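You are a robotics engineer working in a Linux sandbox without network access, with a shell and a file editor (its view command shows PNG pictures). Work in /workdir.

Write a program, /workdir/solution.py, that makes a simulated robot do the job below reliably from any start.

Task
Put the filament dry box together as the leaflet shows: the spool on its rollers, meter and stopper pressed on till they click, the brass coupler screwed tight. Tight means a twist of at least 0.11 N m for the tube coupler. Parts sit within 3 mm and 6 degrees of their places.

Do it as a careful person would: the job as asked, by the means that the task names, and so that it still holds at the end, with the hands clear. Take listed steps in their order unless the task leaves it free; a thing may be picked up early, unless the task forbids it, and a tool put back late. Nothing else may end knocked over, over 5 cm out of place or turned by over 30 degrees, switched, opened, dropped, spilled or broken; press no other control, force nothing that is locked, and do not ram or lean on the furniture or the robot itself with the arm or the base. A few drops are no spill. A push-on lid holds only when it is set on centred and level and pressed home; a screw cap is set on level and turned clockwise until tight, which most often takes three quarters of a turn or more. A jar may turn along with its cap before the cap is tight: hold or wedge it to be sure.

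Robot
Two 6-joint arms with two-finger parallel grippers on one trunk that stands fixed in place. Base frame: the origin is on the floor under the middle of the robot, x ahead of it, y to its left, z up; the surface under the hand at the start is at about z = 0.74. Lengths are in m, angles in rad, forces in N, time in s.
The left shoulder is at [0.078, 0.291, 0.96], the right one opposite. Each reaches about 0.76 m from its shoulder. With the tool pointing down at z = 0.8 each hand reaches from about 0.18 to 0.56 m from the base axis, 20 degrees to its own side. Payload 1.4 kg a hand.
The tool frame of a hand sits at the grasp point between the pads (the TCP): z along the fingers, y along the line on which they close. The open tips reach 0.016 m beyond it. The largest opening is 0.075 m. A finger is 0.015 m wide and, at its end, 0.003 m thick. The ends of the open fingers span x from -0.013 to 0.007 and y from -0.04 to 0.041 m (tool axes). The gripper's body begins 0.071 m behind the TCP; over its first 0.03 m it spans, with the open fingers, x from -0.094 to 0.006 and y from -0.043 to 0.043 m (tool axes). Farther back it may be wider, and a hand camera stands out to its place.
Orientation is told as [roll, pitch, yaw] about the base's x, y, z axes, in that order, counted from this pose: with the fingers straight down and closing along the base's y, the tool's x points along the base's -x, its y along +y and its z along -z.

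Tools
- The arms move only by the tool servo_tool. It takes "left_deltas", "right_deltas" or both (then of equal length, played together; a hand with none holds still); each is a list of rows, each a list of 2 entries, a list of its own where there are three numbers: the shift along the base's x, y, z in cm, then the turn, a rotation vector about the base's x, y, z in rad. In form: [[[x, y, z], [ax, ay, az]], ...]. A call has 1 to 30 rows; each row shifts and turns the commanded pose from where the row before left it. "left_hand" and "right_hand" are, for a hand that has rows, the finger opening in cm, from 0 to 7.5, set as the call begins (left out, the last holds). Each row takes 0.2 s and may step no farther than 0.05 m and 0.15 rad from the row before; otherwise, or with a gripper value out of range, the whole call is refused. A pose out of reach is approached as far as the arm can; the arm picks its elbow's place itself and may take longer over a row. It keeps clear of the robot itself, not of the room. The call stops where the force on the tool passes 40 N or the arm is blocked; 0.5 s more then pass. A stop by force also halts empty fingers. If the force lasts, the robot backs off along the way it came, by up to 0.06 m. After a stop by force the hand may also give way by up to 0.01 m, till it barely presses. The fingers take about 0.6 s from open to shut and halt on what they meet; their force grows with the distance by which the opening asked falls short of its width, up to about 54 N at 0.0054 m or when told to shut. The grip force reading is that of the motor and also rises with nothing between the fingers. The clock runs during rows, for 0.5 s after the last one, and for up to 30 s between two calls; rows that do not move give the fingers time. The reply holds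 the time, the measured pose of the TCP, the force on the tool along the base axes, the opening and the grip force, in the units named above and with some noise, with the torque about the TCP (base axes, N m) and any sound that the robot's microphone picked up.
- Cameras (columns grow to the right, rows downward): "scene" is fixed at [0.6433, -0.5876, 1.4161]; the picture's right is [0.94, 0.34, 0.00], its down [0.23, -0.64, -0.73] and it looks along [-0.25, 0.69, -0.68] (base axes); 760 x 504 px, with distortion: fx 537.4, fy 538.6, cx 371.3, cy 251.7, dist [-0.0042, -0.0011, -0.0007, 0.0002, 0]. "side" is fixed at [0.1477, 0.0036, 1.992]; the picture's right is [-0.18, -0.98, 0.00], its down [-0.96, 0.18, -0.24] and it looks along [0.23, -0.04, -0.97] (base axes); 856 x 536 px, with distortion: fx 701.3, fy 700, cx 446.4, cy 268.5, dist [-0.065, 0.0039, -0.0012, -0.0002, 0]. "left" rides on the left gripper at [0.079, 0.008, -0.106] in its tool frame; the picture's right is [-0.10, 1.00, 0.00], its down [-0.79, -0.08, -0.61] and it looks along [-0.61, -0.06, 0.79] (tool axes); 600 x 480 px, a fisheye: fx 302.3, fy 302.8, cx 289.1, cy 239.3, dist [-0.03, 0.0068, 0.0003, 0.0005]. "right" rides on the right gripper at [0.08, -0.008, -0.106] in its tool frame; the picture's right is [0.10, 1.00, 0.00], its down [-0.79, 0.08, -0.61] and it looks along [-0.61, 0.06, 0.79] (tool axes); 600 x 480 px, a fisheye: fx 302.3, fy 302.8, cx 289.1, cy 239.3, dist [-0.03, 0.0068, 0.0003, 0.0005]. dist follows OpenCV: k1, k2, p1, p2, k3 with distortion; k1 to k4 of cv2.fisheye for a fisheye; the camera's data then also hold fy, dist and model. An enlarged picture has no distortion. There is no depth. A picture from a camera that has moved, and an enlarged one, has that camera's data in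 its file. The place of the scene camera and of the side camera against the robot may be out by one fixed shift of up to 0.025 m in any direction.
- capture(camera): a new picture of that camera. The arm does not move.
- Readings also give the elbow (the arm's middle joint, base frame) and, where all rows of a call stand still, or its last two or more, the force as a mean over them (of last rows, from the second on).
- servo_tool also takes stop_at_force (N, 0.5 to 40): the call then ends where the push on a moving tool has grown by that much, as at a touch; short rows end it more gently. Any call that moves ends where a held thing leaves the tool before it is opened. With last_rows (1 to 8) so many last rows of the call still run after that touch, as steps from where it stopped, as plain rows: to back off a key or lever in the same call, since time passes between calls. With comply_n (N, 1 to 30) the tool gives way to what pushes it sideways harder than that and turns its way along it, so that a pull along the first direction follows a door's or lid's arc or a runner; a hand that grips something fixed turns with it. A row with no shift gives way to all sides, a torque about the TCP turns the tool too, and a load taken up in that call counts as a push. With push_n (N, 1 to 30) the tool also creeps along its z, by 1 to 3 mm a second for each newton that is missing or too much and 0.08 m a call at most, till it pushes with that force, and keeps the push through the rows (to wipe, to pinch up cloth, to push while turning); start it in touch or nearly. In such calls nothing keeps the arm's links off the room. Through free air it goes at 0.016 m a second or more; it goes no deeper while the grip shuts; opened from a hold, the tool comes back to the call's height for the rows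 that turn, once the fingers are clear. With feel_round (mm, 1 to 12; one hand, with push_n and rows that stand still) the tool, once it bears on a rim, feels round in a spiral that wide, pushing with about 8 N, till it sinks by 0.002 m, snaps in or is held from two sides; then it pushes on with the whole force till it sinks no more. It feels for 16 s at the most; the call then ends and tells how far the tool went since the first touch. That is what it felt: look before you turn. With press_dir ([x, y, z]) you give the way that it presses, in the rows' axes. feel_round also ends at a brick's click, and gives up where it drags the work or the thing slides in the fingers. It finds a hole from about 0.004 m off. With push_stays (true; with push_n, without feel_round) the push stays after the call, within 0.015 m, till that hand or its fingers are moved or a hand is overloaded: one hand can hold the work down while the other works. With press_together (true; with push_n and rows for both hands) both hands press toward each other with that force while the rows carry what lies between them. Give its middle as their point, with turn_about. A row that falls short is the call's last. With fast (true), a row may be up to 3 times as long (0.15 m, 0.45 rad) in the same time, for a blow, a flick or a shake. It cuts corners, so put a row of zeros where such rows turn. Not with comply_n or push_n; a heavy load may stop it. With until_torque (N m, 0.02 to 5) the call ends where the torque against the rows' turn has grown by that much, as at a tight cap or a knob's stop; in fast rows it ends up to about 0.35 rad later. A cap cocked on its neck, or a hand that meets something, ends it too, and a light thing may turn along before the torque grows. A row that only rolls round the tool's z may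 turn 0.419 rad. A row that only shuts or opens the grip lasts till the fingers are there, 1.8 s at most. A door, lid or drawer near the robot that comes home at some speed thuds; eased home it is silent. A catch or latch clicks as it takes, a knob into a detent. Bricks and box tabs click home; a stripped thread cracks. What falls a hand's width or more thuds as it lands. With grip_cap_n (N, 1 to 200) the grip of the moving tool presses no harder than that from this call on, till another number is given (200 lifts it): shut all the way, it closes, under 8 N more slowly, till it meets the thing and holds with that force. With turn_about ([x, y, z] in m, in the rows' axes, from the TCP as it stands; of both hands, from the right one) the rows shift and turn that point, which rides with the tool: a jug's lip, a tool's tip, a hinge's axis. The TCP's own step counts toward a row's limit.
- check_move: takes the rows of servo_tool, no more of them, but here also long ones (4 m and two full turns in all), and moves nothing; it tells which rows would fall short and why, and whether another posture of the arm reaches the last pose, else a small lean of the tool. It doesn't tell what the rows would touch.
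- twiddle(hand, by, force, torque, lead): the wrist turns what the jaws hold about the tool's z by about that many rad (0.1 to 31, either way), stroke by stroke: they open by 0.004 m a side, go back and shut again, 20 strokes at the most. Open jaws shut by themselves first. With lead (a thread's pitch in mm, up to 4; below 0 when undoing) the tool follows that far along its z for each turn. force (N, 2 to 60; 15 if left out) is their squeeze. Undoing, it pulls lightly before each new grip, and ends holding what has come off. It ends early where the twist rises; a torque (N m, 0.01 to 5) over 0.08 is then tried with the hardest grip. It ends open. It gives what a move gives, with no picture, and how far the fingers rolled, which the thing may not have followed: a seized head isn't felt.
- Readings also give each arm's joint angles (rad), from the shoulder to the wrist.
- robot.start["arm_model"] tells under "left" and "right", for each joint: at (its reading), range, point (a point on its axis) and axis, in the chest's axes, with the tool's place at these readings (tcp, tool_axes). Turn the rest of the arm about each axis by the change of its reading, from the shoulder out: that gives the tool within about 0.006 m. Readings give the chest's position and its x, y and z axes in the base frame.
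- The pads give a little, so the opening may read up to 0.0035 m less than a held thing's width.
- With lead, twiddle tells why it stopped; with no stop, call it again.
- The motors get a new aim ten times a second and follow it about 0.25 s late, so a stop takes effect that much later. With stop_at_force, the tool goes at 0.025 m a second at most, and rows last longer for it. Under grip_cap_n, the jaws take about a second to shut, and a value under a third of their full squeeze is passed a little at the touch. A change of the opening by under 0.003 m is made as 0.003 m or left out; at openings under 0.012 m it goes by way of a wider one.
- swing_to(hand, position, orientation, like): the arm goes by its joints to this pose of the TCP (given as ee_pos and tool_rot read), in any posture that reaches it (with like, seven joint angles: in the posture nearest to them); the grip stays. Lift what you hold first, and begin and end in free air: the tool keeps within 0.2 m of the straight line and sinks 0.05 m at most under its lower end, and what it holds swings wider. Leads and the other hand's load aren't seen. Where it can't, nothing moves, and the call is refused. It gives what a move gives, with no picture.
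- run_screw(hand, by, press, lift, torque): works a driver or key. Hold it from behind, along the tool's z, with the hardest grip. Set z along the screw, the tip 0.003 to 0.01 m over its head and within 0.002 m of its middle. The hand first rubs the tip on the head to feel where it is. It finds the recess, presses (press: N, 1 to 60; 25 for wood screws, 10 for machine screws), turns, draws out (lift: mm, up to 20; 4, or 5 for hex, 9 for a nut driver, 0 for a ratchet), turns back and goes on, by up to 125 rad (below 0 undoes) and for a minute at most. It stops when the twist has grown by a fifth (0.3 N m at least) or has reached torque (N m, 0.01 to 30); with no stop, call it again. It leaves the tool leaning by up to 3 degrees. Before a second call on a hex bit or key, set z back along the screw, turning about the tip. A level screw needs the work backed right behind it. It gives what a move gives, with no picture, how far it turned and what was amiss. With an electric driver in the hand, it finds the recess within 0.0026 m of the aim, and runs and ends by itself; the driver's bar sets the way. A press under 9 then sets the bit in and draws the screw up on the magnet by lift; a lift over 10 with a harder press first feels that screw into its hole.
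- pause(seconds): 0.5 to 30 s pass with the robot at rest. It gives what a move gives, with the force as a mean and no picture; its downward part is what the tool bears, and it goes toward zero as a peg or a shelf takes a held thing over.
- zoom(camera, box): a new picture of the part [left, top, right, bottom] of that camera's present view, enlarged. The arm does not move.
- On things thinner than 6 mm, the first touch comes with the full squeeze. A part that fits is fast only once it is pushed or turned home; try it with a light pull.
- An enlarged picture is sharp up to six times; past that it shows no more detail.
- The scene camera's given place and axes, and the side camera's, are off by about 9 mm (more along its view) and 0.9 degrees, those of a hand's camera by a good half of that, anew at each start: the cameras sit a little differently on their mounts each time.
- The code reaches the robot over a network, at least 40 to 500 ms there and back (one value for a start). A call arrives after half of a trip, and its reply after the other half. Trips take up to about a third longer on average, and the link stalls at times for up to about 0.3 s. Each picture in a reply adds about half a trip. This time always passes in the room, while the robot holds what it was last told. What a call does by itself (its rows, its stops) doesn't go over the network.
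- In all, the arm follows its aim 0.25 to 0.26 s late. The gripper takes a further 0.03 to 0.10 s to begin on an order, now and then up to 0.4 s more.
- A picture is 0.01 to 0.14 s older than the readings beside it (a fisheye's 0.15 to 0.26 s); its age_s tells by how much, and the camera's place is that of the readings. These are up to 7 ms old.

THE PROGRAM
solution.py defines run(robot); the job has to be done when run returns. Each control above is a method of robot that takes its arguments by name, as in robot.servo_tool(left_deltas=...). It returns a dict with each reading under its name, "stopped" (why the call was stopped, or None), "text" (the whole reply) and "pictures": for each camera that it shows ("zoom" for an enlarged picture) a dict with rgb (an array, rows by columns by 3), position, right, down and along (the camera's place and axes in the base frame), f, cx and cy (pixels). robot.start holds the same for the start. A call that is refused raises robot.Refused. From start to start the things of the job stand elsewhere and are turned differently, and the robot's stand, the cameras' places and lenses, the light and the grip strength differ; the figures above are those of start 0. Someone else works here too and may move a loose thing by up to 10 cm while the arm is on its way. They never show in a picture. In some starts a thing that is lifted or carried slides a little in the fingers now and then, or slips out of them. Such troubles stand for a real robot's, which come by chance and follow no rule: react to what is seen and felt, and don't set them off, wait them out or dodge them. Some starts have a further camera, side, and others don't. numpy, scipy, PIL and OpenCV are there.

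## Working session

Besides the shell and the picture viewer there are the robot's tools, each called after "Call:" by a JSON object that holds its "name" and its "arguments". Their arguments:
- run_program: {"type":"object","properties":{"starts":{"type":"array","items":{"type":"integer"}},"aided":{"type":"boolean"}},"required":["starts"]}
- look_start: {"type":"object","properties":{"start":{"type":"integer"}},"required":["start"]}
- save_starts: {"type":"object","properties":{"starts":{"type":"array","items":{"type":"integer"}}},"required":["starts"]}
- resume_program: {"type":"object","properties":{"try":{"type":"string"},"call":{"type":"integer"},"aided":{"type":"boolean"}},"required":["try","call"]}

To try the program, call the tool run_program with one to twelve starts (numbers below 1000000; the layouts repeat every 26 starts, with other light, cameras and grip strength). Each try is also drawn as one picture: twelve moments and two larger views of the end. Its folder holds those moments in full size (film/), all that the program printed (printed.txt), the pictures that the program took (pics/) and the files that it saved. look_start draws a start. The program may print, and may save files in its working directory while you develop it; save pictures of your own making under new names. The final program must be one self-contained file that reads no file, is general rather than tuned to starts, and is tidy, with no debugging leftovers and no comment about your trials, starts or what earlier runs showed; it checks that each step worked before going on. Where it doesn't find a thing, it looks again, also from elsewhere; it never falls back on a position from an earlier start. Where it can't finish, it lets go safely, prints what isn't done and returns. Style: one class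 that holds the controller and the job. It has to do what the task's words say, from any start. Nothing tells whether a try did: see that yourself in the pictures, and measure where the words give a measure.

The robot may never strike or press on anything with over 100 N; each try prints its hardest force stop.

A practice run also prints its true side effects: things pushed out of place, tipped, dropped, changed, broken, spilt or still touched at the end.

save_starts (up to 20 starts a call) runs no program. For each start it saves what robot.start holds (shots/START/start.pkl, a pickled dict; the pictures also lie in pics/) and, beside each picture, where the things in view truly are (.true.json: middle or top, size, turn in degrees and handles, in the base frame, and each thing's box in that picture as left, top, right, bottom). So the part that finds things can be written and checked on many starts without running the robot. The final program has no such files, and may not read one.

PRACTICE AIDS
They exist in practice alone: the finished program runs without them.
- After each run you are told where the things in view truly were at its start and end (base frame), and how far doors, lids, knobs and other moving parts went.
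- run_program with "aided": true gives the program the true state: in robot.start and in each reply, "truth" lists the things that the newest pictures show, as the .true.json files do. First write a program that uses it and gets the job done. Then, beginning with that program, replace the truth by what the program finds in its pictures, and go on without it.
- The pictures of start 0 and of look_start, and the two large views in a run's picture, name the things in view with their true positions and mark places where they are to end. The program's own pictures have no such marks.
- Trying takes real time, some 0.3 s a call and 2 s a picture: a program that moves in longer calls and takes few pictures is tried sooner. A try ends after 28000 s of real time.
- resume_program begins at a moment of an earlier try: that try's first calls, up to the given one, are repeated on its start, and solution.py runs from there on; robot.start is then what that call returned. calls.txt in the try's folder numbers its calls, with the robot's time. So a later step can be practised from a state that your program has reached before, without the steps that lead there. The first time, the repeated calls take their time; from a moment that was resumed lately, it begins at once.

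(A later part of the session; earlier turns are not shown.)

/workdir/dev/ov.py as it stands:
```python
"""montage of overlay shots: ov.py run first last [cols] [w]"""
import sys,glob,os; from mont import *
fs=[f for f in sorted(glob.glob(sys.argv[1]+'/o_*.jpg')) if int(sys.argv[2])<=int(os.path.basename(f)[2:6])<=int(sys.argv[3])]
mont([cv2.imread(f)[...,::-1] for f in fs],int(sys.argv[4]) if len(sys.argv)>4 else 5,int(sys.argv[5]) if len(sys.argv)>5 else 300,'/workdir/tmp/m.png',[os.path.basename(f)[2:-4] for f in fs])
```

View /workdir/tmp/m.png

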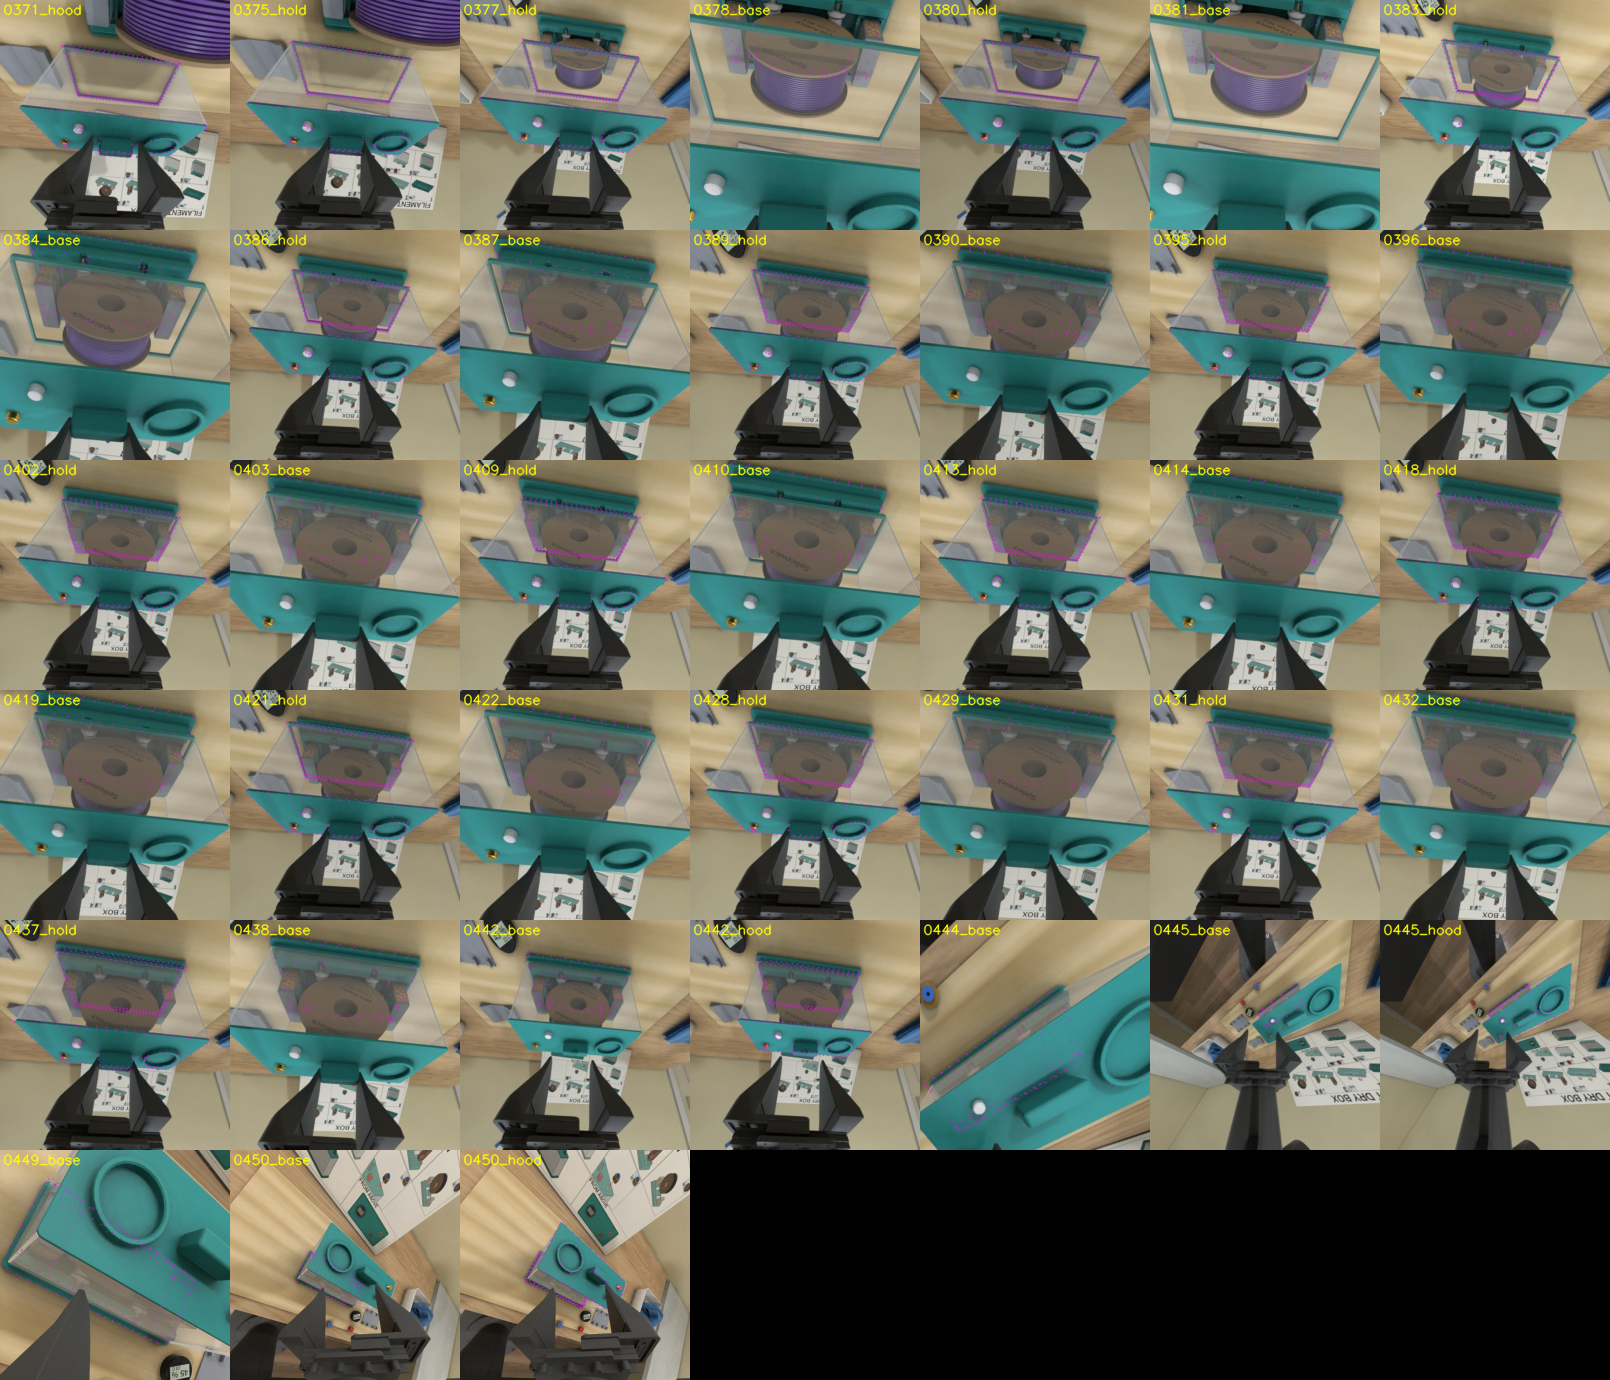

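```bash
cd /workdir; grep -E "refit base|FIND|found|cand base|TAKE|fingers|judge" runs/031_start42/log.txt | awk -F'[][ ]' '$2<345 || $2==""' | cut -c1-150 | sed 's/  */ /g' | head -90
```

```text
[4 11s] fingers right 0.75 [ 2.9 5.9 6.3 -1. -3.3 -3.8]
[7 16s] fingers right 0.82 [ 3. 5.7 6.4 -1.4 -5.1 -5.4]
[23 64s] fingers left 0.71 [ 1.8 2.7 -4. 4.5 1.6 7.3]
[26 70s] fingers left 0.79 [ 1.7 2.9 -4.1 5.1 2.7 9. ]
[39 109s] TAKE stopper right cost 4.46 width 17 tilt 30 to board
[63 187s] TAKE meter right cost 0.64 width 41 tilt 12 to board
[84 259s] TAKE roller 1 right cost 0.10 width 16 tilt 14 to base
[97 309s] refit base sup 0.02 seen 0.22 moved [ 6.9 -4.5 -1.2 -27. 47.2 -18.6]
[106 328s] FIND base [ 464.6 -106.6 745. ]
 cand base 1 levels 1s [(57, 103, [414, -86, 747]), (9, 41, [390, -77, 742]), (9, 40, [415, -90, 744])]
[114 347s] found [413.9 -85.6 761. ] z-axis [0.01, 0.0, 1.0] [([0.425, -0.084, 0.76], 0)]
[114 347s] TAKE roller 1 right cost 0.00 width 16 tilt 1 to base
[128 373s] refit base sup 0.61 seen 0.20 moved [-1.5 -0.1 0.6 -1.5 -2.8 2. ]
[131 377s] refit base sup 0.62 seen 0.20 moved [ 0.7 1.1 0. 1.4 -1.9 -0.1]
[135 382s] refit base sup 0.65 seen 0.21 moved [ 0.5 -0.1 0.8 1.3 -2. 1.4]
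[142 392s] refit base sup 0.65 seen 0.20 moved [-0.4 -0.3 -1.3 -1.4 2.1 -0.2]
[146 399s] refit base sup 0.60 seen 0.20 moved [-1.2 1.2 2.1 0.8 -0.8 0.6]
[146 399s] judge roller 1 seated [0.1 1.4] 0.9deg False 0.00 [([189.0, -56.3, 13.5], 0.0, 4), ([36.0, 0.4, 22.5], 180.0, 11)]
[146 399s] TAKE roller 2 right cost 0.03 width 16 tilt 1 to base
[160 426s] refit base sup 0.61 seen 0.19 moved [ 0.4 -1.6 -1.8 -0.7 0.7 -2.5]
[163 430s] refit base sup 0.61 seen 0.20 moved [ 0.5 0.6 1.4 2.1 -0.6 -0.1]
[169 437s] refit base sup 0.62 seen 0.21 moved [ 0.3 0. -0.3 -0.2 -1.4 -3.4]
[175 447s] refit base sup 0.62 seen 0.19 moved [-0.7 -0.3 -1.3 -2. 1.4 4.3]
[179 454s] refit base sup 0.61 seen 0.20 moved [-0.8 0.6 2.1 -0.2 -1. 5.6]
[179 454s] judge roller 2 seated [1.3 1.5] 0.9deg False 0.00 [([-35.0, -0.4, 22.5], 0.0, 11), ([36.0, 1.4, 22.5], 180.0, 11)]
[179 454s] TAKE cartridge 1 right cost 0.52 width 50 tilt 1 to base
[195 486s] refit base sup 0.43 seen 0.25 moved [ 1.8 -1. -1.5 4.2 2.9 -4.2]
[198 491s] refit base sup 0.36 seen 0.20 moved [-0.5 0.2 -0.2 0.4 0.2 2.4]
[205 502s] refit base sup 0.42 seen 0.24 moved [ 0.8 -0.1 1. 1. 0.3 -5. ]
[208 507s] refit base sup 0.41 seen 0.24 moved [-0.1 -0.2 0. 0.9 -0.3 2.7]
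[214 517s] refit base sup 0.38 seen 0.15 moved [-1.7 0.3 -1.2 1.9 0. -1.8]
[218 526s] refit base sup 0.40 seen 0.33 moved [-0.4 0.7 1.4 -2.9 2.8 -2.9]
[218 526s] judge cartridge 1 seated [1. 1.2] 0.2deg False 0.00 [([66.6, -81.2, 29.5], 91.0, 0), ([78.0, -0.4, 37.5], 0.0, 0)]
[218 526s] TAKE cartridge 2 right cost 0.43 width 22 tilt 9 to base
[232 557s] refit base sup 0.50 seen 0.11 moved [ 0.2 -0.5 -1.6 -3.1 -4.1 0.4]
[235 561s] refit base sup 0.53 seen 0.12 moved [ 0.3 -0.2 0.2 -0.5 -2.7 0.1]
[242 571s] refit base sup 0.54 seen 0.12 moved [ 0.7 0.9 0.5 0.2 -1.9 -0.7]
[246 576s] refit base sup 0.56 seen 0.12 moved [-0.3 -0.5 0.4 -0.3 -2. -0.2]
[250 581s] refit base sup 0.54 seen 0.12 moved [ 0.2 0.5 -0.3 1. -0.3 -0.3]
[256 591s] refit base sup 0.54 seen 0.10 moved [-0.6 -0.9 -1.3 -1.6 0.2 2.8]
[260 599s] refit base sup 0.57 seen 0.12 moved [ 1. 0. 1.8 1.4 -0.8 0.4]
[260 599s] judge cartridge 2 seated [1.5 1.8] 0.5deg False 0.00 [([-79.0, -0.6, 37.5], 0.0, 0), ([78.0, 0.6, 37.5], 0.0, 0)]
[262 602s] refit base sup 0.47 seen 0.29 moved [-3.1 -0.4 -0.6 -2.3 5.5 -3.1]
[263 602s] refit base sup 0.44 seen 0.27 moved [ 0. -0. 0.2 -0.2 3.4 -1. ]
[263 602s] judge roller 1 seated [1. 0.3] 0.2deg False 0.00 [([-36.0, 0.6, 22.5], 0.0, 11), ([35.0, 1.4, 22.5], 180.0, 11)]
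[264 602s] refit base sup 0.43 seen 0.25 moved [-0.2 0. 0.1 1.1 1.9 0.1]
[264 602s] judge roller 2 seated [1. 1.3] 1.6deg False 0.00 [([-36.0, 0.6, 22.5], 0.0, 11), ([35.0, 1.4, 22.5], 180.0, 11)]
[265 602s] refit base sup 0.43 seen 0.12 moved [-0.4 -0.2 -0.1 0.2 -0.8 0.5]
[265 602s] judge cartridge 1 seated [0.4 5.2] 2.1deg False 0.00 [([-79.0, -0.6, 37.5], 0.0, 0), ([78.0, 0.6, 37.5], 0.0, 0)]
[266 602s] refit base sup 0.42 seen 0.17 moved [-0.1 0.3 -0.1 -0.1 0.9 -0. ]
[266 602s] judge cartridge 2 seated [0.6 2.3] 2.7deg False 0.00 [([-79.0, -0.6, 37.5], 0.0, 0), ([78.0, 0.6, 37.5], 0.0, 0)]
[266 602s] TAKE spool right cost 5.56 width 48 tilt 15 to board
[289 667s] TAKE spool right cost 0.11 width 44 tilt 15 to base
[305 704s] refit base sup 0.36 seen 0.20 moved [3.3 0.3 0.7 2.6 0.3 1.3]
[308 710s] refit base sup 0.37 seen 0.19 moved [-0.1 -0. -0.3 2.8 -0. -0. ]
[311 715s] refit base sup 0.35 seen 0.18 moved [-0.2 -0.1 -0.1 1.8 -0.1 0.6]
[318 726s] refit base sup 0.36 seen 0.18 moved [ 0.5 0.3 0.6 0.5 -0.9 1.1]
[322 733s] refit base sup 0.35 seen 0.19 moved [-0.7 -0.6 -0.8 2.6 -0.2 -0.6]
[326 742s] refit base sup 0.35 seen 0.22 moved [-0. -0.2 0.5 0.6 0.3 -0.7]
[326 742s] judge spool seated [0.9 0.5] 0.2deg False 0.00 [([0.0, 1.0, 79.5], 0.0, 26)]
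[328 752s] refit base sup 0.44 seen 0.17 moved [ -0.6 2.7 -3.4 13.1 -62.3 1.4]
[329 752s] refit base sup 0.43 seen 0.16 moved [ 0.6 -0. -0. -0.1 -7. -2.2]
[329 752s] judge cartridge 1 seated [4.6 4.4] 2.1deg False 0.00 [([-79.0, -0.6, 37.5], 0.0, 0), ([78.0, 0.6, 37.5], 0.0, 0)]
[330 752s] refit base sup 0.21 seen 0.07 moved [ 0.8 0.5 0.1 0.8 -3.3 -3.8]
[330 752s] judge cartridge 2 seated [0.7 2.3] 2.7deg False 0.00 [([-79.0, -0.6, 37.5], 0.0, 0), ([78.0, 0.6, 37.5], 0.0, 0)]
[331 752s] refit base sup 0.42 seen 0.16 moved [-0.1 -0.6 0.2 0.5 -5.6 1.3]
[331 752s] judge spool amiss [6. 2.5] 4.3deg False 0.00 [([0.0, 1.0, 79.5], 0.0, 26)]
[335 776s] refit base sup 0.00 seen 0.02 moved [-0.1 0.1 -0.1 0.2 0.1 -0.2]
[336 776s] refit base sup 0.00 seen 0.02 moved [-0.6 -0. -0.1 0.2 0. -1.1]
[336 776s] judge spool seated [3.5 0. ] 4.0deg False 0.00 [([0.0, 1.0, 79.5], 0.0, 26)]
[336 776s] TAKE hood right cost 1.54 width 44 tilt 43 to base
 cand base 1 levels 2s [(5, 19, [378, -149, 742]), (3, 19, [386, -115, 741]), (2, 17, [479, -177, 752])]
 cand base 8 levels 2s [(11, 34, [388, 53, 885]), (7, 30, [353, 52, 885]), (9, 26, [360, 60, 886])]
 cand base 1 levels 3s [(6, 21, [414, -87, 746]), (5, 18, [378, -150, 742]), (5, 16, [411, -90, 753])]
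 cand base 8 levels 2s [(4, 36, [367, 93, 877]), (6, 36, [388, 84, 886]), (7, 29, [337, 40, 886])]
 cand base 1 levels 3s [(9, 25, [419, -86, 742]), (2, 18, [349, -120, 738]), (2, 16, [360, -178, 741])]
 cand base 8 levels 3s [(16, 50, [380, 99, 872]), (4, 39, [365, 100, 876]), (8, 33, [326, 42, 886])]
```

```bash
cd /workdir; sed -n 95,253p src/b_fit.py
```

```text
            if face[i] < face[j]:
                ends.append(np.delete(hull.simplices[i], k) + sum(map(len, corners)))
                sides.append(hull.equations[[i, j], :3])
        corners.append(points * MM)
        planes.append(hull.equations[first])
        paints.append(PAINT_NAMES.index(paint))
    corners, sides = np.concatenate(corners), np.array(sides)
    low, high = corners.min(0), corners.max(0)
    return Record(corners=corners, ends=np.array(ends), sides=sides, planes=planes, paints=paints, low=low, high=high,
                  sharp=(sides[:, 0] * sides[:, 1]).sum(1) < np.cos(24 * DEG), centre=(low + high) / 2)


def cast(model, origin, directions):
    """Distance, paint and normal of what rays meet first on a shape (inf and -1 for a miss)."""
    count = len(directions)
    nearest, paints, normals = np.full(count, np.inf), np.full(count, -1), np.zeros((count, 3))
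    for planes, paint in zip(model.planes, model.paints):
        slope = directions @ planes[:, :3].T
        slope[np.abs(slope) < 1e-9] = 1e-9
        reach = -(planes[:, :3] @ origin + planes[:, 3]) / slope
        entries = np.where(slope < 0, reach, -np.inf)
        face = entries.argmax(1)
        entry = entries[np.arange(count), face]
        hit = (entry > 0) & (entry < np.minimum(np.where(slope > 0, reach, np.inf).min(1), nearest))
        nearest[hit], paints[hit], normals[hit] = entry[hit], paint, planes[face[hit], :3]
    return nearest, paints, normals


def first_hits(eye, rays, others):
    """Distance along each ray to the nearest of the (shape, pose) pairs."""
    depths = np.full(len(rays), np.inf)
    for model, frame in others:
        middle, radius = carry(frame, model.centre) - eye, length(model.high - model.low) / 2
        near = np.flatnonzero(rays @ middle > np.sqrt(max(middle @ middle - radius ** 2, 0)) - (length(middle) < radius))
        if len(near):
            depths[near] = np.minimum(depths[near], cast(model, carry(inverse(frame), eye), rays[near] @ frame[:3, :3])[0])
    return depths


def hidden(eye, points, others):
    """Which points lie behind, or just in front of, one of the (shape, pose) pairs."""
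    return first_hits(eye, unit(points - eye), others) < length(points - eye) + MM


def in_picture(view, points, border=3):
    local = carry(inverse(view.pose), points)
    pixels = project(view.lens, local)
    height, width = view.rgb.shape[:2]
    inside = (local[:, 2] > 0.02) & (pixels > border).all(1) & (pixels < [width - border, height - border]).all(1)
    if view.lens.get("model") == "fisheye":
        inside &= unit(local)[:, 2] > np.cos(60 * DEG)
    return inside


def visible_edges(model, frame, view, grain, count, others=()):
    """Points along the edges of a shape that a view should show, with the paints on their two sides."""
    eye = carry(inverse(frame), view.pose[:3, 3])
    start, end = model.corners[model.ends[:, 0]], model.corners[model.ends[:, 1]]
    facing = ((eye - start)[:, None] * model.sides).sum(2) > 0
    chosen = np.flatnonzero((facing[:, 0] != facing[:, 1]) | (facing[:, 0] & model.sharp))
    spans = length(np.cross(end - start, unit(start - eye)))[chosen]
    marks = (np.arange(count) + 0.5) / count * spans.sum()
    slot = np.searchsorted(np.cumsum(spans), marks)
    edge, share = chosen[slot], (1 - (np.cumsum(spans)[slot] - marks) / spans[slot])[:, None]
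    points = start[edge] * (1 - share) + end[edge] * share
    along = unit(end - start)[edge]
    across = unit(np.cross(along, points - eye))
    rays = unit(np.concatenate([points - grain * across, points + grain * across, points]) - eye)
    depth, paint, normal = (a.reshape(3, count, *a.shape[1:]) for a in cast(model, eye, rays))
    keep = (depth[2] > length(points - eye) - 0.4 * MM) & in_picture(view, carry(frame, points))
    keep &= (paint[0] != paint[1]) | ((paint[0] >= 0) & ((normal[0] * normal[1]).sum(1) < np.cos(30 * DEG)))
    for side in (-1, 1):
        rest = np.flatnonzero(keep)
        beside = carry(frame, points[rest] + side * (grain + MM) * across[rest])
        keep[rest] = ~hidden(view.pose[:3, 3], beside, [*view.blockers, *others])
    rise = (normal[1] - normal[0]) @ frame[2, :3]
    return Record(points=points[keep], along=along[keep], across=across[keep], paint=paint[:2, keep], rise=rise[keep],
                  edge=edge[keep], share=share[keep])


def match_edges(edges, frame, view, reach):
    """For each edge point, the offset across the edge (pixels) of the best matching edge in the picture."""
    to_lens = inverse(view.pose) @ frame
    pixels = project(view.lens, carry(to_lens, edges.points))
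    along = unit(project(view.lens, carry(to_lens, edges.points + 1e-4 * edges.along)) - pixels)
    sideways = (project(view.lens, carry(to_lens, edges.points + 1e-4 * edges.across)) - pixels) / 1e-4
    normal = unit(sideways - along * (sideways * along).sum(1, keepdims=True))
    scale = np.median((sideways * normal).sum(1))
    step = max(0.8, reach * scale / 10)
    taps = np.arange(-13, 14) * step
    grid = (pixels[:, None, None] + taps[None, :, None, None] * normal[:, None, None]
            + np.array([-1.5, 0, 1.5])[None, None, :, None] * step * along[:, None, None])
    grid = grid.reshape(len(pixels), -1, 2).astype(np.float32)
    strip = cv2.remap(blurred(view, 0.8 * step), grid, None, cv2.INTER_LINEAR, borderMode=cv2.BORDER_REPLICATE)
    strip = strip.reshape(len(pixels), len(taps), 3, 3).mean(2)
    tones = np.log(strip + 4) - view.tone
    slope = strip[:, 2:] - strip[:, :-2]
    steep = length(slope)
    contrast = steep[:, 2:-2] / (length(strip[:, 3:-3]) + 30)
    score = contrast ** 2 / (contrast ** 2 + 0.05 ** 2)
    score *= (steep[:, 2:-2] >= steep[:, 1:-3]) & (steep[:, 2:-2] > steep[:, 3:-1])
    flanks = (tones[:, 1:-5], tones[:, 5:-1])
    for side in (0, 1):
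        own, other = edges.paint[side][:, None], edges.paint[1 - side][:, None]
        score *= np.where(own >= 0, 0.1 + 0.9 * likeness(flanks[side], own), 1 - 0.7 * likeness(flanks[side], other))
    matt_crease = ((edges.paint[0] == edges.paint[1]) & (edges.paint[0] != PAINT_NAMES.index("brass")))[:, None]
    score *= np.where(matt_crease & (edges.rise[:, None] * np.sign(slope[:, 2:-2, 1]) < -0.25), 0.15, 1)
    best = (score * np.exp(-0.5 * (taps[3:-3] / max(reach * scale * 0.7, 2)) ** 2)).argmax(1)
    rows = np.arange(len(best))
    before, peak, after = (steep[rows, best + k] for k in (1, 2, 3))
    offset = taps[best + 3] + step * np.clip(0.5 * (before - after) / np.minimum(before - 2 * peak + after, -1e-6), -1, 1)
    return Record(pixels=pixels + offset[:, None] * normal, normal=normal, score=score[rows, best], scale=scale)


def edge_gaps(edges, matches, frame, view):
    """Distances (m, at the shape) between projected edge points and their matches."""
    pixels = project(view.lens, carry(inverse(view.pose) @ frame, edges.points))
    return ((matches.pixels - pixels) * matches.normal).sum(1) / matches.scale


def distinct_length(matches, hits, grain=1.5 * MM):
    """The length of the edges in a picture that were hit, each stretch of them counted once."""
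    order = np.argsort(-hits)
    _, first = np.unique(np.round(matches.pixels[order] / matches.scale / grain), axis=0, return_index=True)
    return hits[order[first]].sum() * grain


def fit(model, start, views, spread, reaches=(8, 4, 2, 1, 1), count=500, prior=None, others=()):
    """Pose of a shape that lays its edges on those in the views.

    spread is the uncertainty of the prior pose (start, unless given) as six standard deviations or as a covariance;
    reaches are the search widths in mm. The result's support is the share of the expected edges that was found.
    """
    prior = start if prior is None else prior
    spread = np.asarray(spread, float)
    stiffness = np.diag(spread ** -2) if spread.ndim == 1 else np.linalg.inv(spread)
    frame, found, normal = start, [], stiffness
    for reach in np.array(reaches) * MM:
        found, independent = [], 60 * min(1.0, MM / reach)
        for view in views:
            pixel = length(carry(frame, model.centre) - view.pose[:3, 3]) / view.lens["f"]
            edges = visible_edges(model, frame, view, max(1.3 * pixel, 0.12 * reach, 0.3 * MM), count, others)
            if len(edges.points) >= 8:
                found.append((edges, match_edges(edges, frame, view, reach), view, max(0.2 * reach, 0.5 * pixel)))
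        for _ in range(4):
            normal, pull = stiffness.copy(), stiffness @ between(frame, prior)
            for edges, matches, view, sigma in found:
                gaps = edge_gaps(edges, matches, frame, view)
                slopes = np.stack([gaps - edge_gaps(edges, matches, nudged(frame, 1e-5 * e), view) for e in np.eye(6)], 1) / 1e-5
                weight = matches.score / (1 + (gaps / (1.5 * sigma)) ** 2) / sigma ** 2 * independent / count
                normal += slopes.T @ (slopes * weight[:, None])
                pull += slopes.T @ (gaps * weight)
            frame = nudged(frame, np.linalg.solve(normal, pull))
    hits = [m.score * (np.abs(edge_gaps(e, m, frame, v)) < max(2 * sigma, 0.5 * MM)) for e, m, v, sigma in found]
    explained = sum(distinct_length(matches, each) for (_, matches, _, _), each in zip(found, hits))
    hits = np.concatenate(hits) if hits else np.zeros(0)
    return Record(pose=frame, support=hits.sum() / (len(hits) + 0.04 * count), seen=len(hits) / count, explained=explained,
                  found=found)
```

```bash
cd /workdir; python3 - <<'EOF'
import re,glob,numpy as np
for f in sorted(glob.glob('runs/03[01]_*/log.txt')):
    big=[]
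    for l in open(f):
        m=re.match(r'\[(\d+) \d+s\]\s+refit (base|hood) sup ([\d.]+) seen ([\d.]+) moved \[(.*?)\]',l)
        if m:
            v=np.array(m[5].split(),float)
            if np.hypot(*v[3:5])>28 and float(m[3])>.15: big.append(f'{m[1]}{m[2][0]}:{np.hypot(*v[3:5]):.0f}({m[3][1:]},{m[4][1:]})')
    print(f.split('/')[1],' '.join(big[:14]))
EOF
python3 dev/ov.py runs/031_start42 326 331 4 400
```

```text
030_start11 324b:47(.28,.15) 330b:38(.36,.14) 581h:39(.29,.25) 601h:52(.47,.19) 660h:44(.23,.22) 689h:48(.46,.17)
030_start19 519h:75(.65,.39)
030_start20 
030_start24 303b:40(.26,.13)
030_start25 267h:55(.48,.73) 612h:37(.66,.41)
030_start5 412h:49(.66,.51)
030_start7 519h:29(.53,.19)
031_start27 383b:49(.24,.13)
031_start31 316h:38(.50,.23)
031_start34 
031_start35 356b:32(.35,.11)
031_start36 
031_start42 328b:64(.44,.17) 340h:34(.46,.74) 442h:54(.60,.38) 450h:35(.62,.44) 473b:43(.33,.12) 536h:56(.58,.43) 543b:65(.35,.14) 604h:52(.62,.36) 633b:46(.32,.12) 653h:62(.58,.47) 659b:39(.25,.21) 660b:38(.32,.13) 749h:45(.65,.39) 752h:35(.66,.44)
031_start46 328h:29(.51,.76)
031_start51 292h:66(.52,.74) 714h:33(.59,.39) 741h:30(.70,.28)
```

View /workdir/tmp/m.png

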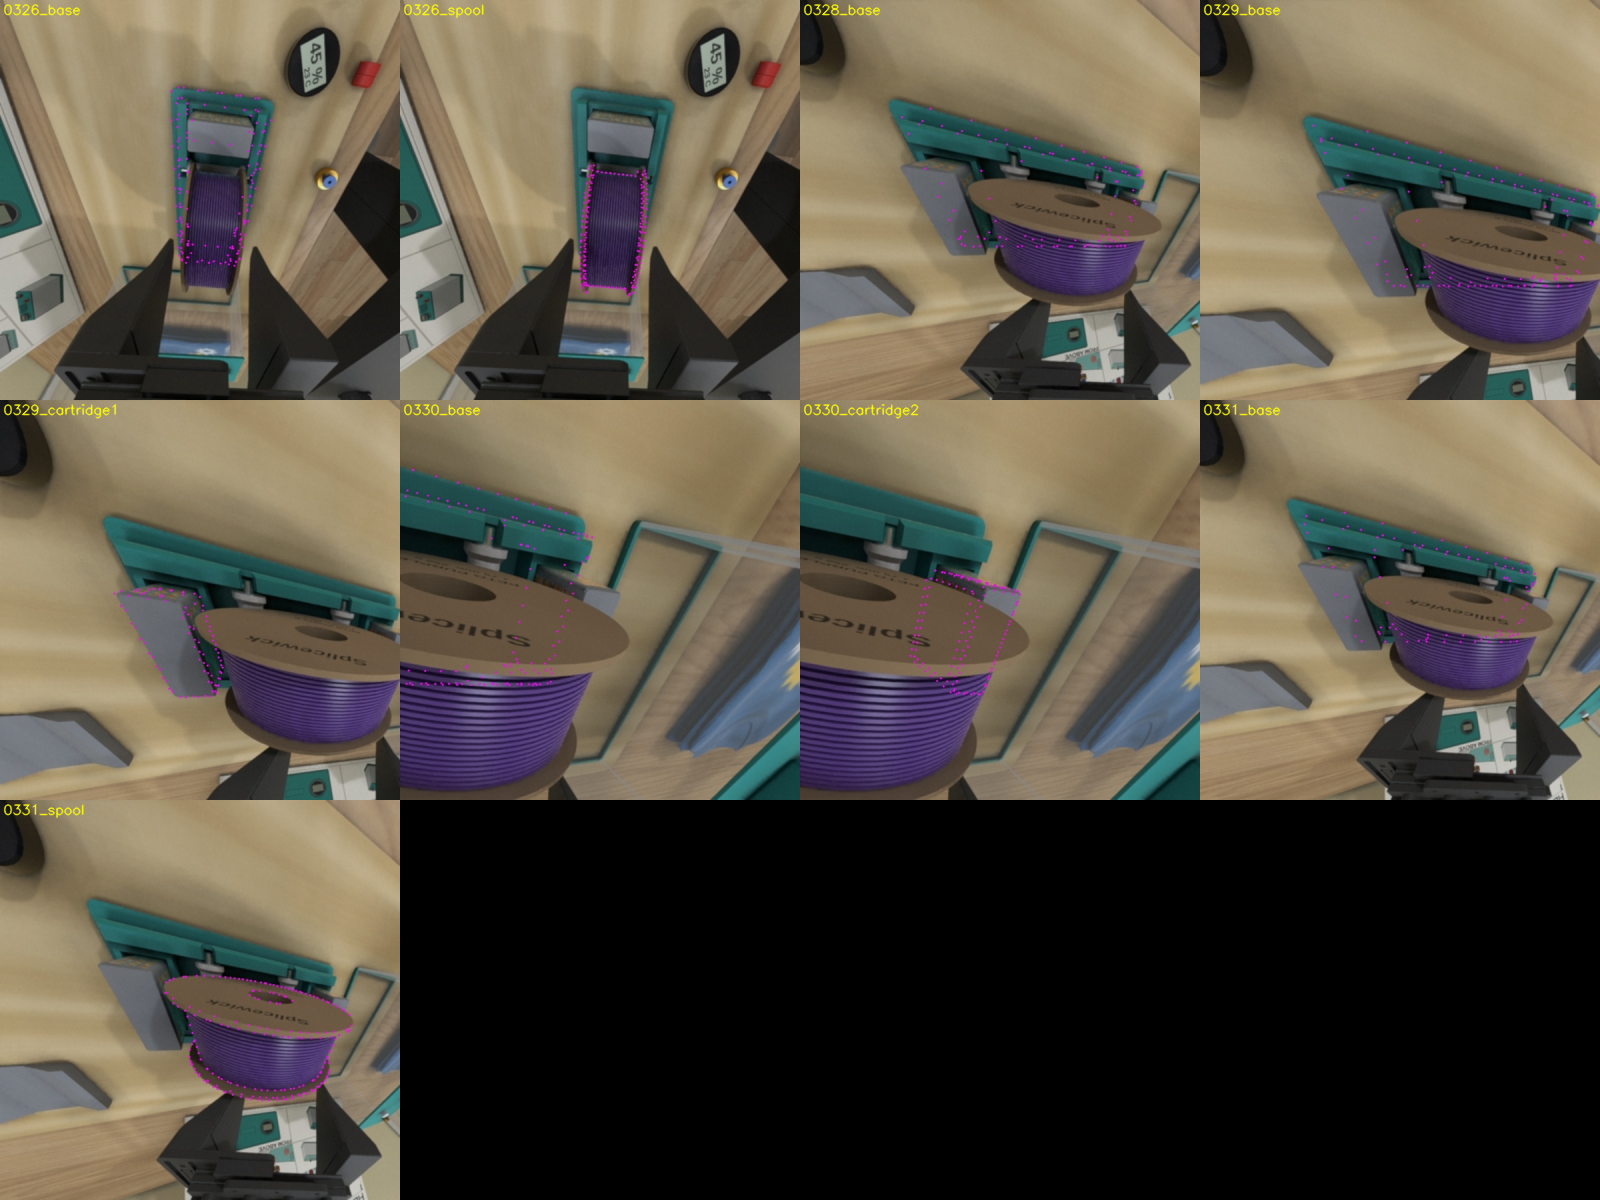

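```bash
cd /workdir; cat src/f_search.py; sed -n 30,145p src/a_geometry.py | grep -A3 "^def " | grep -E "^def |\"\"\"" 
```

```text
# ---------------------------------------------------------------- searching by colour

WOOD_COLOURED = ("lit granule", "lit card")
LARGE = 0.35        # things of this size lie flat on the table
HOLE_SHADE = 0.8    # the middle of the stopper's open end is darker than this share of its rim


def spots_in(area, spacing):
    return block(*(np.arange(low, high, spacing) for low, high in area.T), (BOARD + 0.014,))


def open_sight(view):
    """Which pixels of a view are covered neither by the hand nor by the rim of the lens."""
    if "open" not in view.cache:
        height, width = view.rgb.shape[:2]
        grid = np.stack(np.meshgrid(np.arange(3, width, 6), np.arange(3, height, 6)), -1)
        rays = sight_lines(view.lens, grid.reshape(-1, 2))
        free = (rays[:, 2] > np.cos(58 * DEG)) & ~hidden(view.pose[:3, 3], carry(view.pose, rays), view.blockers)
        free = cv2.erode(free.reshape(grid.shape[:2]).astype(np.uint8), np.ones((3, 3)))
        view.cache["open"] = cv2.resize(free, (width, height), interpolation=cv2.INTER_NEAREST).astype(np.float32)
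    return view.cache["open"]


def depth_map(view, others):
    """Distance from the camera to the (shape, pose) pairs, for each pixel of a view."""
    height, width = view.rgb.shape[:2]
    grid = np.stack(np.meshgrid(np.arange(2, width, 4), np.arange(2, height, 4)), -1)
    depths = first_hits(view.pose[:3, 3], sight_lines(view.lens, grid.reshape(-1, 2)) @ view.pose[:3, :3].T, others)
    depths = np.minimum(depths, 9).reshape(grid.shape[:2]).astype(np.float32)
    return cv2.resize(cv2.erode(depths, np.ones((2, 2))), (width, height), interpolation=cv2.INTER_NEAREST)


def colour_volumes(views, paints, axes):
    """For each paint and each voxel of a grid, the share of the views in which the voxel shows that paint."""
    points = np.stack(np.meshgrid(*axes, indexing="ij"), -1).reshape(len(axes[0]), -1, 3).astype(np.float32)
    votes = np.zeros((*points.shape[:2], len(paints)), np.float32)
    weights = np.full((*points.shape[:2], 1), 5, np.float32)
    for view in views:
        local = carry(inverse(view.pose).astype(np.float32), points)
        tones = np.log(blurred(view, 1.0) + 4) - view.tone
        layers = [likeness(tones, PAINT_NAMES.index(paint)) for paint in paints] + [open_sight(view) * view.cache.get("depth", 9)]
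        layers = cv2.remap(np.dstack(layers).astype(np.float32), project(view.lens, local).astype(np.float32), None, cv2.INTER_NEAREST)
        distances = length(local)[..., None]
        weight = (distances < layers[..., -1:]) * (local[..., 2:] > 0.02) / (0.04 + distances ** 2)
        votes += weight * layers[..., :-1]
        weights += weight
    return np.ascontiguousarray((votes / weights).reshape(*map(len, axes), -1).transpose(3, 2, 0, 1))


@functools.lru_cache
def templates(name, rest):
    """For each paint of a resting thing, points about it with the share of the views from above that show them so."""
    kind, tilt = KINDS[name], KINDS[name].rests[rest][0]
    corners = carry(tilt, kind.shape.corners)
    low, high = corners.min(0), corners.max(0)
    points = np.random.default_rng(0).uniform(low - kind.voxel * (X + Y) * 2.5, high + kind.voxel * (2.5 - Z), (6000, 3))
    seen = []
    for k in range(14):
        eye = (low + high) / 2 + turn(Z * k * 2.4) @ turn(Y * 0.23 * np.sqrt(k)) @ Z * 0.4
        local = carry(inverse(tilt), np.r_[[eye], points])
        seen.append(cast(kind.shape, local[0], unit(local[1:] - local[0]))[1])
    seen, result = np.array(seen), []
    for paint in kind.paints:
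        shares = np.mean(seen == PAINT_NAMES.index(paint.split()[-1]), 0, np.float32)
        unlike = (shares < 0.3 * shares.max()) & (np.mean(seen < 0, 0) < (0.35 if paint in WOOD_COLOURED else 2))
        chosen = np.r_[np.flatnonzero(shares >= 0.65 * shares.max())[:50], np.flatnonzero(unlike)[:80]]
        result.append((points[chosen] - Z * low[2], shares[chosen]))
    return shift(-Z * low[2]) @ tilt, result


def concordance(volume, cells, shares, size):
    """For each place of a template in a volume, how well the two agree: 1 if fully, 0 if not at all."""
    total, squares, products = np.zeros((3, *size), np.float32)
    for (i, j, k), share in zip(cells, shares - shares.mean()):
        window = volume[k, i:i + size[0], j:j + size[1]]
        total += window
        squares += window * window
        products += share * window
    return 2 * products / (squares - 2 * shares.mean() * total + shares @ shares + 1e-3)


def search(kind, views, area, levels):
    """Likely poses of a kind of thing that rests at one of the levels, the best first."""
    rests = [templates(kind.name, rest) for rest in range(len(kind.rests))]
    every = np.concatenate([points for _, paints in rests for points, _ in paints])
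    pad = int(length(every[:, :2]).max() / kind.voxel) + 1
    axes = [np.arange(low - pad * kind.voxel, high + pad * kind.voxel, kind.voxel) for low, high in area.T]
    axes.append(np.arange(min(levels), max(levels) + every[:, 2].max() + kind.voxel, kind.voxel))
    volumes = colour_volumes(views, kind.paints, axes)
    size, found = np.array(volumes.shape[2:]) - 2 * pad, []
    for number, ((_, yaws), (rest, paints)) in enumerate(zip(kind.rests, rests)):
        for yaw, level in itertools.product(yaws, levels):
            frame, scores = standing(Z * level, yaw * DEG), -0.12 * (number > 0) - 0.05 * (level > levels[0])
            for volume, (points, shares) in zip(volumes, paints):
                cells = np.round((carry(frame, points) - Z * axes[2][0]) / kind.voxel).astype(int) + [pad, pad, 0]
                scores = scores + concordance(volume, cells, shares, size) / len(paints)
            peaks = np.argwhere((scores == cv2.dilate(scores, np.ones((7, 7)))) & (scores > 0.15))
            found += [Record(score=scores[i, j], pose=shift([axes[0][i + pad], axes[1][j + pad], 0]) @ frame @ rest)
                      for i, j in peaks]
    return sorted(found, key=lambda guess: -guess.score)


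def distinct(guesses, apart, turned=np.pi):
    """The guesses without those that lie as near to a better one as the given distance and angle."""
    kept = []
    for guess in guesses[:1500]:
        if not any(length(guess.pose[:3, 3] - other.pose[:3, 3]) < apart
                   and np.trace(guess.pose[:3, :3].T @ other.pose[:3, :3]) >= 1 + 2 * np.cos(turned) - 1e-6 for other in kept):
            kept.append(guess)
            if len(kept) == 30:
                break
    return kept


def best_views(views, points, others, count):
    """The views that show most of some points, from nearby and from different sides."""
    usable = []
    for view in views:
        eye, shown = view.pose[:3, 3], points[in_picture(view, points, 8)]
        share = np.sum(~hidden(eye, shown, [*view.blockers, *others])) / len(points)
        if share > 0.2:
            usable.append(Record(view=view, direction=unit(eye - points.mean(0)), merit=share / length(eye - points.mean(0))))
    chosen = []
    while usable and len(chosen) < count:
        best = usable.pop(int(np.argmax([each.merit for each in usable])))
        chosen.append(best.view)
        for each in usable:
            each.merit *= min(1, 0.5 + length(each.direction - best.direction))
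    return chosen


def candidates(kind, views, area, levels, things, tries=16):
    """Poses of a kind of thing whose colours and edges the views show where no known thing is, the best first."""
    others = [(thing.kind.shape, thing.pose) for thing in things]
    solids = [solid for thing in things for solid in placed(thing.kind.solids, thing.pose)]
    for view in views:
        view.cache["depth"] = depth_map(view, others)
    guesses = search(kind, views, area, levels)[:1500]
    if guesses:
        cores = carry_each(np.array([guess.pose for guess in guesses]), kind.core)
        guesses = list(itertools.compress(guesses, clearance(cores, np.zeros(cores.shape[1]), solids) > -0.008))
    grain, found = kind.voxel / MM, []
    spread = np.array([2 * kind.voxel] * 3 + [0.12] * 3)
    if kind.size > LARGE:
        spread[2:5] = 0.001, 0.002, 0.002
    for guess in distinct(guesses, 4 * kind.voxel, 28 * DEG)[:tries]:
        if guess.score > 0.55 * guesses[0].score:
            chosen = best_views(views, carry(guess.pose, kind.core), others, 4)
            result = fit(kind.shape, guess.pose, chosen, spread,
                         (2.5 * grain, 1.6 * grain, grain, 3, 2.5), 160, others=others)
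            result.score = result.support + 0.5 * guess.score
            found.append(result)
    return sorted(found, key=lambda result: -result.score)


def is_upside_down(stopper, views):
    """Whether views show the stopper's hole at the end that a pose has as its top."""
    ends = [np.c_[radius * ring(24), np.full(24, end * 7.7)] * MM for end in (1, -1) for radius in (2.5, 6.7)]
    evidence = 0
    for view in views:
        top, top_rim, bottom, bottom_rim = brightness(view, stopper, ends)
        eye = carry(inverse(stopper), view.pose[:3, 3])
        facing = np.sign(eye[2]) * max(abs(unit(eye)[2]) - 0.3, 0) / length(eye) ** 2
        evidence += facing * (HOLE_SHADE - (top / top_rim if eye[2] > 0 else bottom / bottom_rim))
    return evidence > 0


def reads_upside_down(meter, views):
    """Whether views show the blank corner of the meter's display opposite to where a pose has it."""
    corner = block(np.linspace(-11, -4, 8), np.linspace(-6, -2.5, 4), (8,)) * MM
    blank, written = sum((brightness(view, meter, [corner, corner * [-1, -1, 1]]) for view in views), np.zeros(2))
    return blank < written
def pose(rotation=np.eye(3), position=(0, 0, 0)):
def shift(vector):
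def spin(vector):
def inverse(frame):
def carry(frame, points):
def carry_each(frames, points):
    """Points carried by each frame of a stack."""
def spins(axis, angles):
    """A stack of frames turned about one axis."""
def unit(vector):
def length(vector):
def nudged(frame, step):
    """The frame shifted by step[:3] and turned about its own origin by step[3:], in outer axes."""
def between(start, end):
    """The step that takes one frame to another, as nudged() reads it."""
def swing(start, end):
    """The shortest rotation that takes one direction to another."""
def ring(count):
    """Points on the unit circle, each far from those just before it."""
def heading(frame, axis=0):
def standing(position, yaw=0.0):
def footprint(frame):
    """The upright frame on the floor under a frame."""
def lens_pose(picture):
def project(lens, points):
    """Pixels of points given in the camera's axes."""
def sight_lines(lens, pixels):
    """Unit directions, in the camera's axes, of pixels."""
```

```bash
cd /workdir; grep -h "MOVED" runs/02[5-9]_*/log.txt runs/03*/log.txt -H | cut -c6-140 | sed 's/\/log.txt//' | head -50
```

```text
025_start5:[370 595s]   MOVED spool to [473. -35. 789.] from [[461.0, 35.0, 825.0]]
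026_start10:[716 1236s]   MOVED stopper to [ 495. -115.  905.] from [[492.0, -112.0, 910.0]]
026_start10:[820 1506s]   MOVED roller to [518. -93. 768.] from [[511.0, -96.0, 768.0], [475.0, -32.0, 768.0]]
026_start10:[820 1506s]   MOVED cartridge to [ 542. -127.  783.] from [[452.0, 2.0, 783.0], [533.0, -131.0, 783.0]]
026_start10:[834 1531s]   MOVED hood to [494. -63. 849.] from [[499.0, -63.0, 837.0]]
026_start10:[834 1531s]   MOVED meter to [456. -11. 914.] from [[464.0, -11.0, 905.0]]
026_start10:[834 1531s]   MOVED stopper to [ 497. -113.  917.] from [[506.0, -113.0, 905.0]]
026_start10:[836 1533s]   MOVED meter to [450. -12. 912.] from [[456.0, -11.0, 914.0]]
026_start10:[839 1538s]   MOVED hood to [491. -63. 857.] from [[491.0, -63.0, 848.0]]
026_start10:[839 1538s]   MOVED meter to [450. -12. 921.] from [[450.0, -12.0, 912.0]]
026_start10:[839 1538s]   MOVED stopper to [ 491. -114.  924.] from [[492.0, -114.0, 915.0]]
026_start10:[841 1545s]   MOVED base to [432. -83. 760.] from [[499.0, -63.0, 760.0]]
026_start10:[841 1545s]   MOVED roller to [ 429. -120.  768.] from [[519.0, -93.0, 768.0], [479.0, -32.0, 768.0]]
026_start10:[841 1545s]   MOVED roller to [435. -47. 768.] from [[519.0, -93.0, 768.0], [479.0, -32.0, 768.0]]
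026_start10:[841 1545s]   MOVED cartridge to [436.  -5. 783.] from [[455.0, 2.0, 783.0], [542.0, -127.0, 783.0]]
026_start10:[841 1545s]   MOVED cartridge to [ 426. -161.  783.] from [[455.0, 2.0, 783.0], [542.0, -127.0, 783.0]]
026_start10:[841 1545s]   MOVED spool to [425. -83. 827.] from [[498.0, -63.0, 825.0]]
026_start10:[841 1545s]   MOVED hood to [410. -82. 846.] from [[491.0, -63.0, 857.0]]
026_start10:[841 1545s]   MOVED meter to [398. -18. 911.] from [[450.0, -12.0, 921.0]]
026_start10:[841 1545s]   MOVED stopper to [ 369. -125.  906.] from [[491.0, -114.0, 924.0]]
026_start10:[842 1547s]   MOVED base to [426. -95. 760.] from [[432.0, -83.0, 760.0]]
026_start10:[842 1547s]   MOVED roller to [ 423. -131.  768.] from [[429.0, -120.0, 768.0], [435.0, -47.0, 768.0]]
026_start10:[842 1547s]   MOVED roller to [430. -58. 768.] from [[429.0, -120.0, 768.0], [435.0, -47.0, 768.0]]
026_start10:[842 1547s]   MOVED cartridge to [432. -17. 783.] from [[436.0, -5.0, 783.0], [426.0, -161.0, 783.0]]
026_start10:[842 1547s]   MOVED cartridge to [ 420. -172.  783.] from [[436.0, -5.0, 783.0], [426.0, -161.0, 783.0]]
026_start10:[842 1547s]   MOVED spool to [419. -94. 827.] from [[425.0, -83.0, 827.0]]
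026_start10:[842 1547s]   MOVED hood to [401. -88. 853.] from [[410.0, -82.0, 846.0]]
026_start10:[842 1547s]   MOVED meter to [392. -20. 914.] from [[398.0, -18.0, 911.0]]
026_start10:[842 1547s]   MOVED stopper to [ 358. -125.  915.] from [[369.0, -125.0, 906.0]]
026_start10:[844 1551s]   MOVED base to [ 419. -106.  760.] from [[426.0, -95.0, 760.0]]
026_start10:[844 1551s]   MOVED roller to [ 416. -142.  768.] from [[423.0, -131.0, 768.0], [430.0, -58.0, 768.0]]
026_start10:[844 1551s]   MOVED roller to [423. -70. 768.] from [[423.0, -131.0, 768.0], [430.0, -58.0, 768.0]]
026_start10:[844 1551s]   MOVED cartridge to [425. -28. 783.] from [[432.0, -17.0, 783.0], [419.0, -172.0, 784.0]]
026_start10:[844 1551s]   MOVED cartridge to [ 412. -183.  783.] from [[432.0, -17.0, 783.0], [419.0, -172.0, 784.0]]
026_start10:[844 1551s]   MOVED spool to [ 411. -106.  827.] from [[417.0, -94.0, 827.0]]
026_start10:[844 1551s]   MOVED hood to [391. -96. 862.] from [[400.0, -89.0, 850.0]]
026_start10:[844 1551s]   MOVED meter to [382. -27. 921.] from [[391.0, -22.0, 913.0]]
026_start10:[844 1551s]   MOVED stopper to [ 347. -131.  925.] from [[356.0, -127.0, 912.0]]
026_start10:[845 1552s]   MOVED hood to [391. -96. 855.] from [[391.0, -96.0, 862.0]]
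026_start10:[845 1552s]   MOVED meter to [382. -27. 914.] from [[382.0, -27.0, 921.0]]
026_start10:[845 1552s]   MOVED stopper to [ 346. -131.  917.] from [[347.0, -131.0, 925.0]]
026_start10:[846 1554s]   MOVED hood to [386. -99. 870.] from [[391.0, -96.0, 855.0]]
026_start10:[846 1554s]   MOVED meter to [377. -28. 929.] from [[382.0, -27.0, 914.0]]
026_start10:[846 1554s]   MOVED stopper to [ 341. -132.  933.] from [[346.0, -131.0, 917.0]]
026_start10:[848 1561s]   MOVED base to [ 408. -103.  760.] from [[418.0, -109.0, 760.0]]
026_start10:[848 1561s]   MOVED roller to [ 400. -139.  768.] from [[414.0, -145.0, 768.0], [421.0, -72.0, 768.0]]
026_start10:[848 1561s]   MOVED roller to [414. -67. 768.] from [[414.0, -145.0, 768.0], [421.0, -72.0, 768.0]]
026_start10:[848 1561s]   MOVED cartridge to [ 393. -179.  783.] from [[423.0, -30.0, 783.0], [411.0, -186.0, 783.0]]
026_start10:[848 1561s]   MOVED spool to [ 400. -102.  827.] from [[408.0, -108.0, 828.0]]
026_start10:[848 1561s]   MOVED hood to [385. -98. 846.] from [[386.0, -99.0, 870.0]]
```

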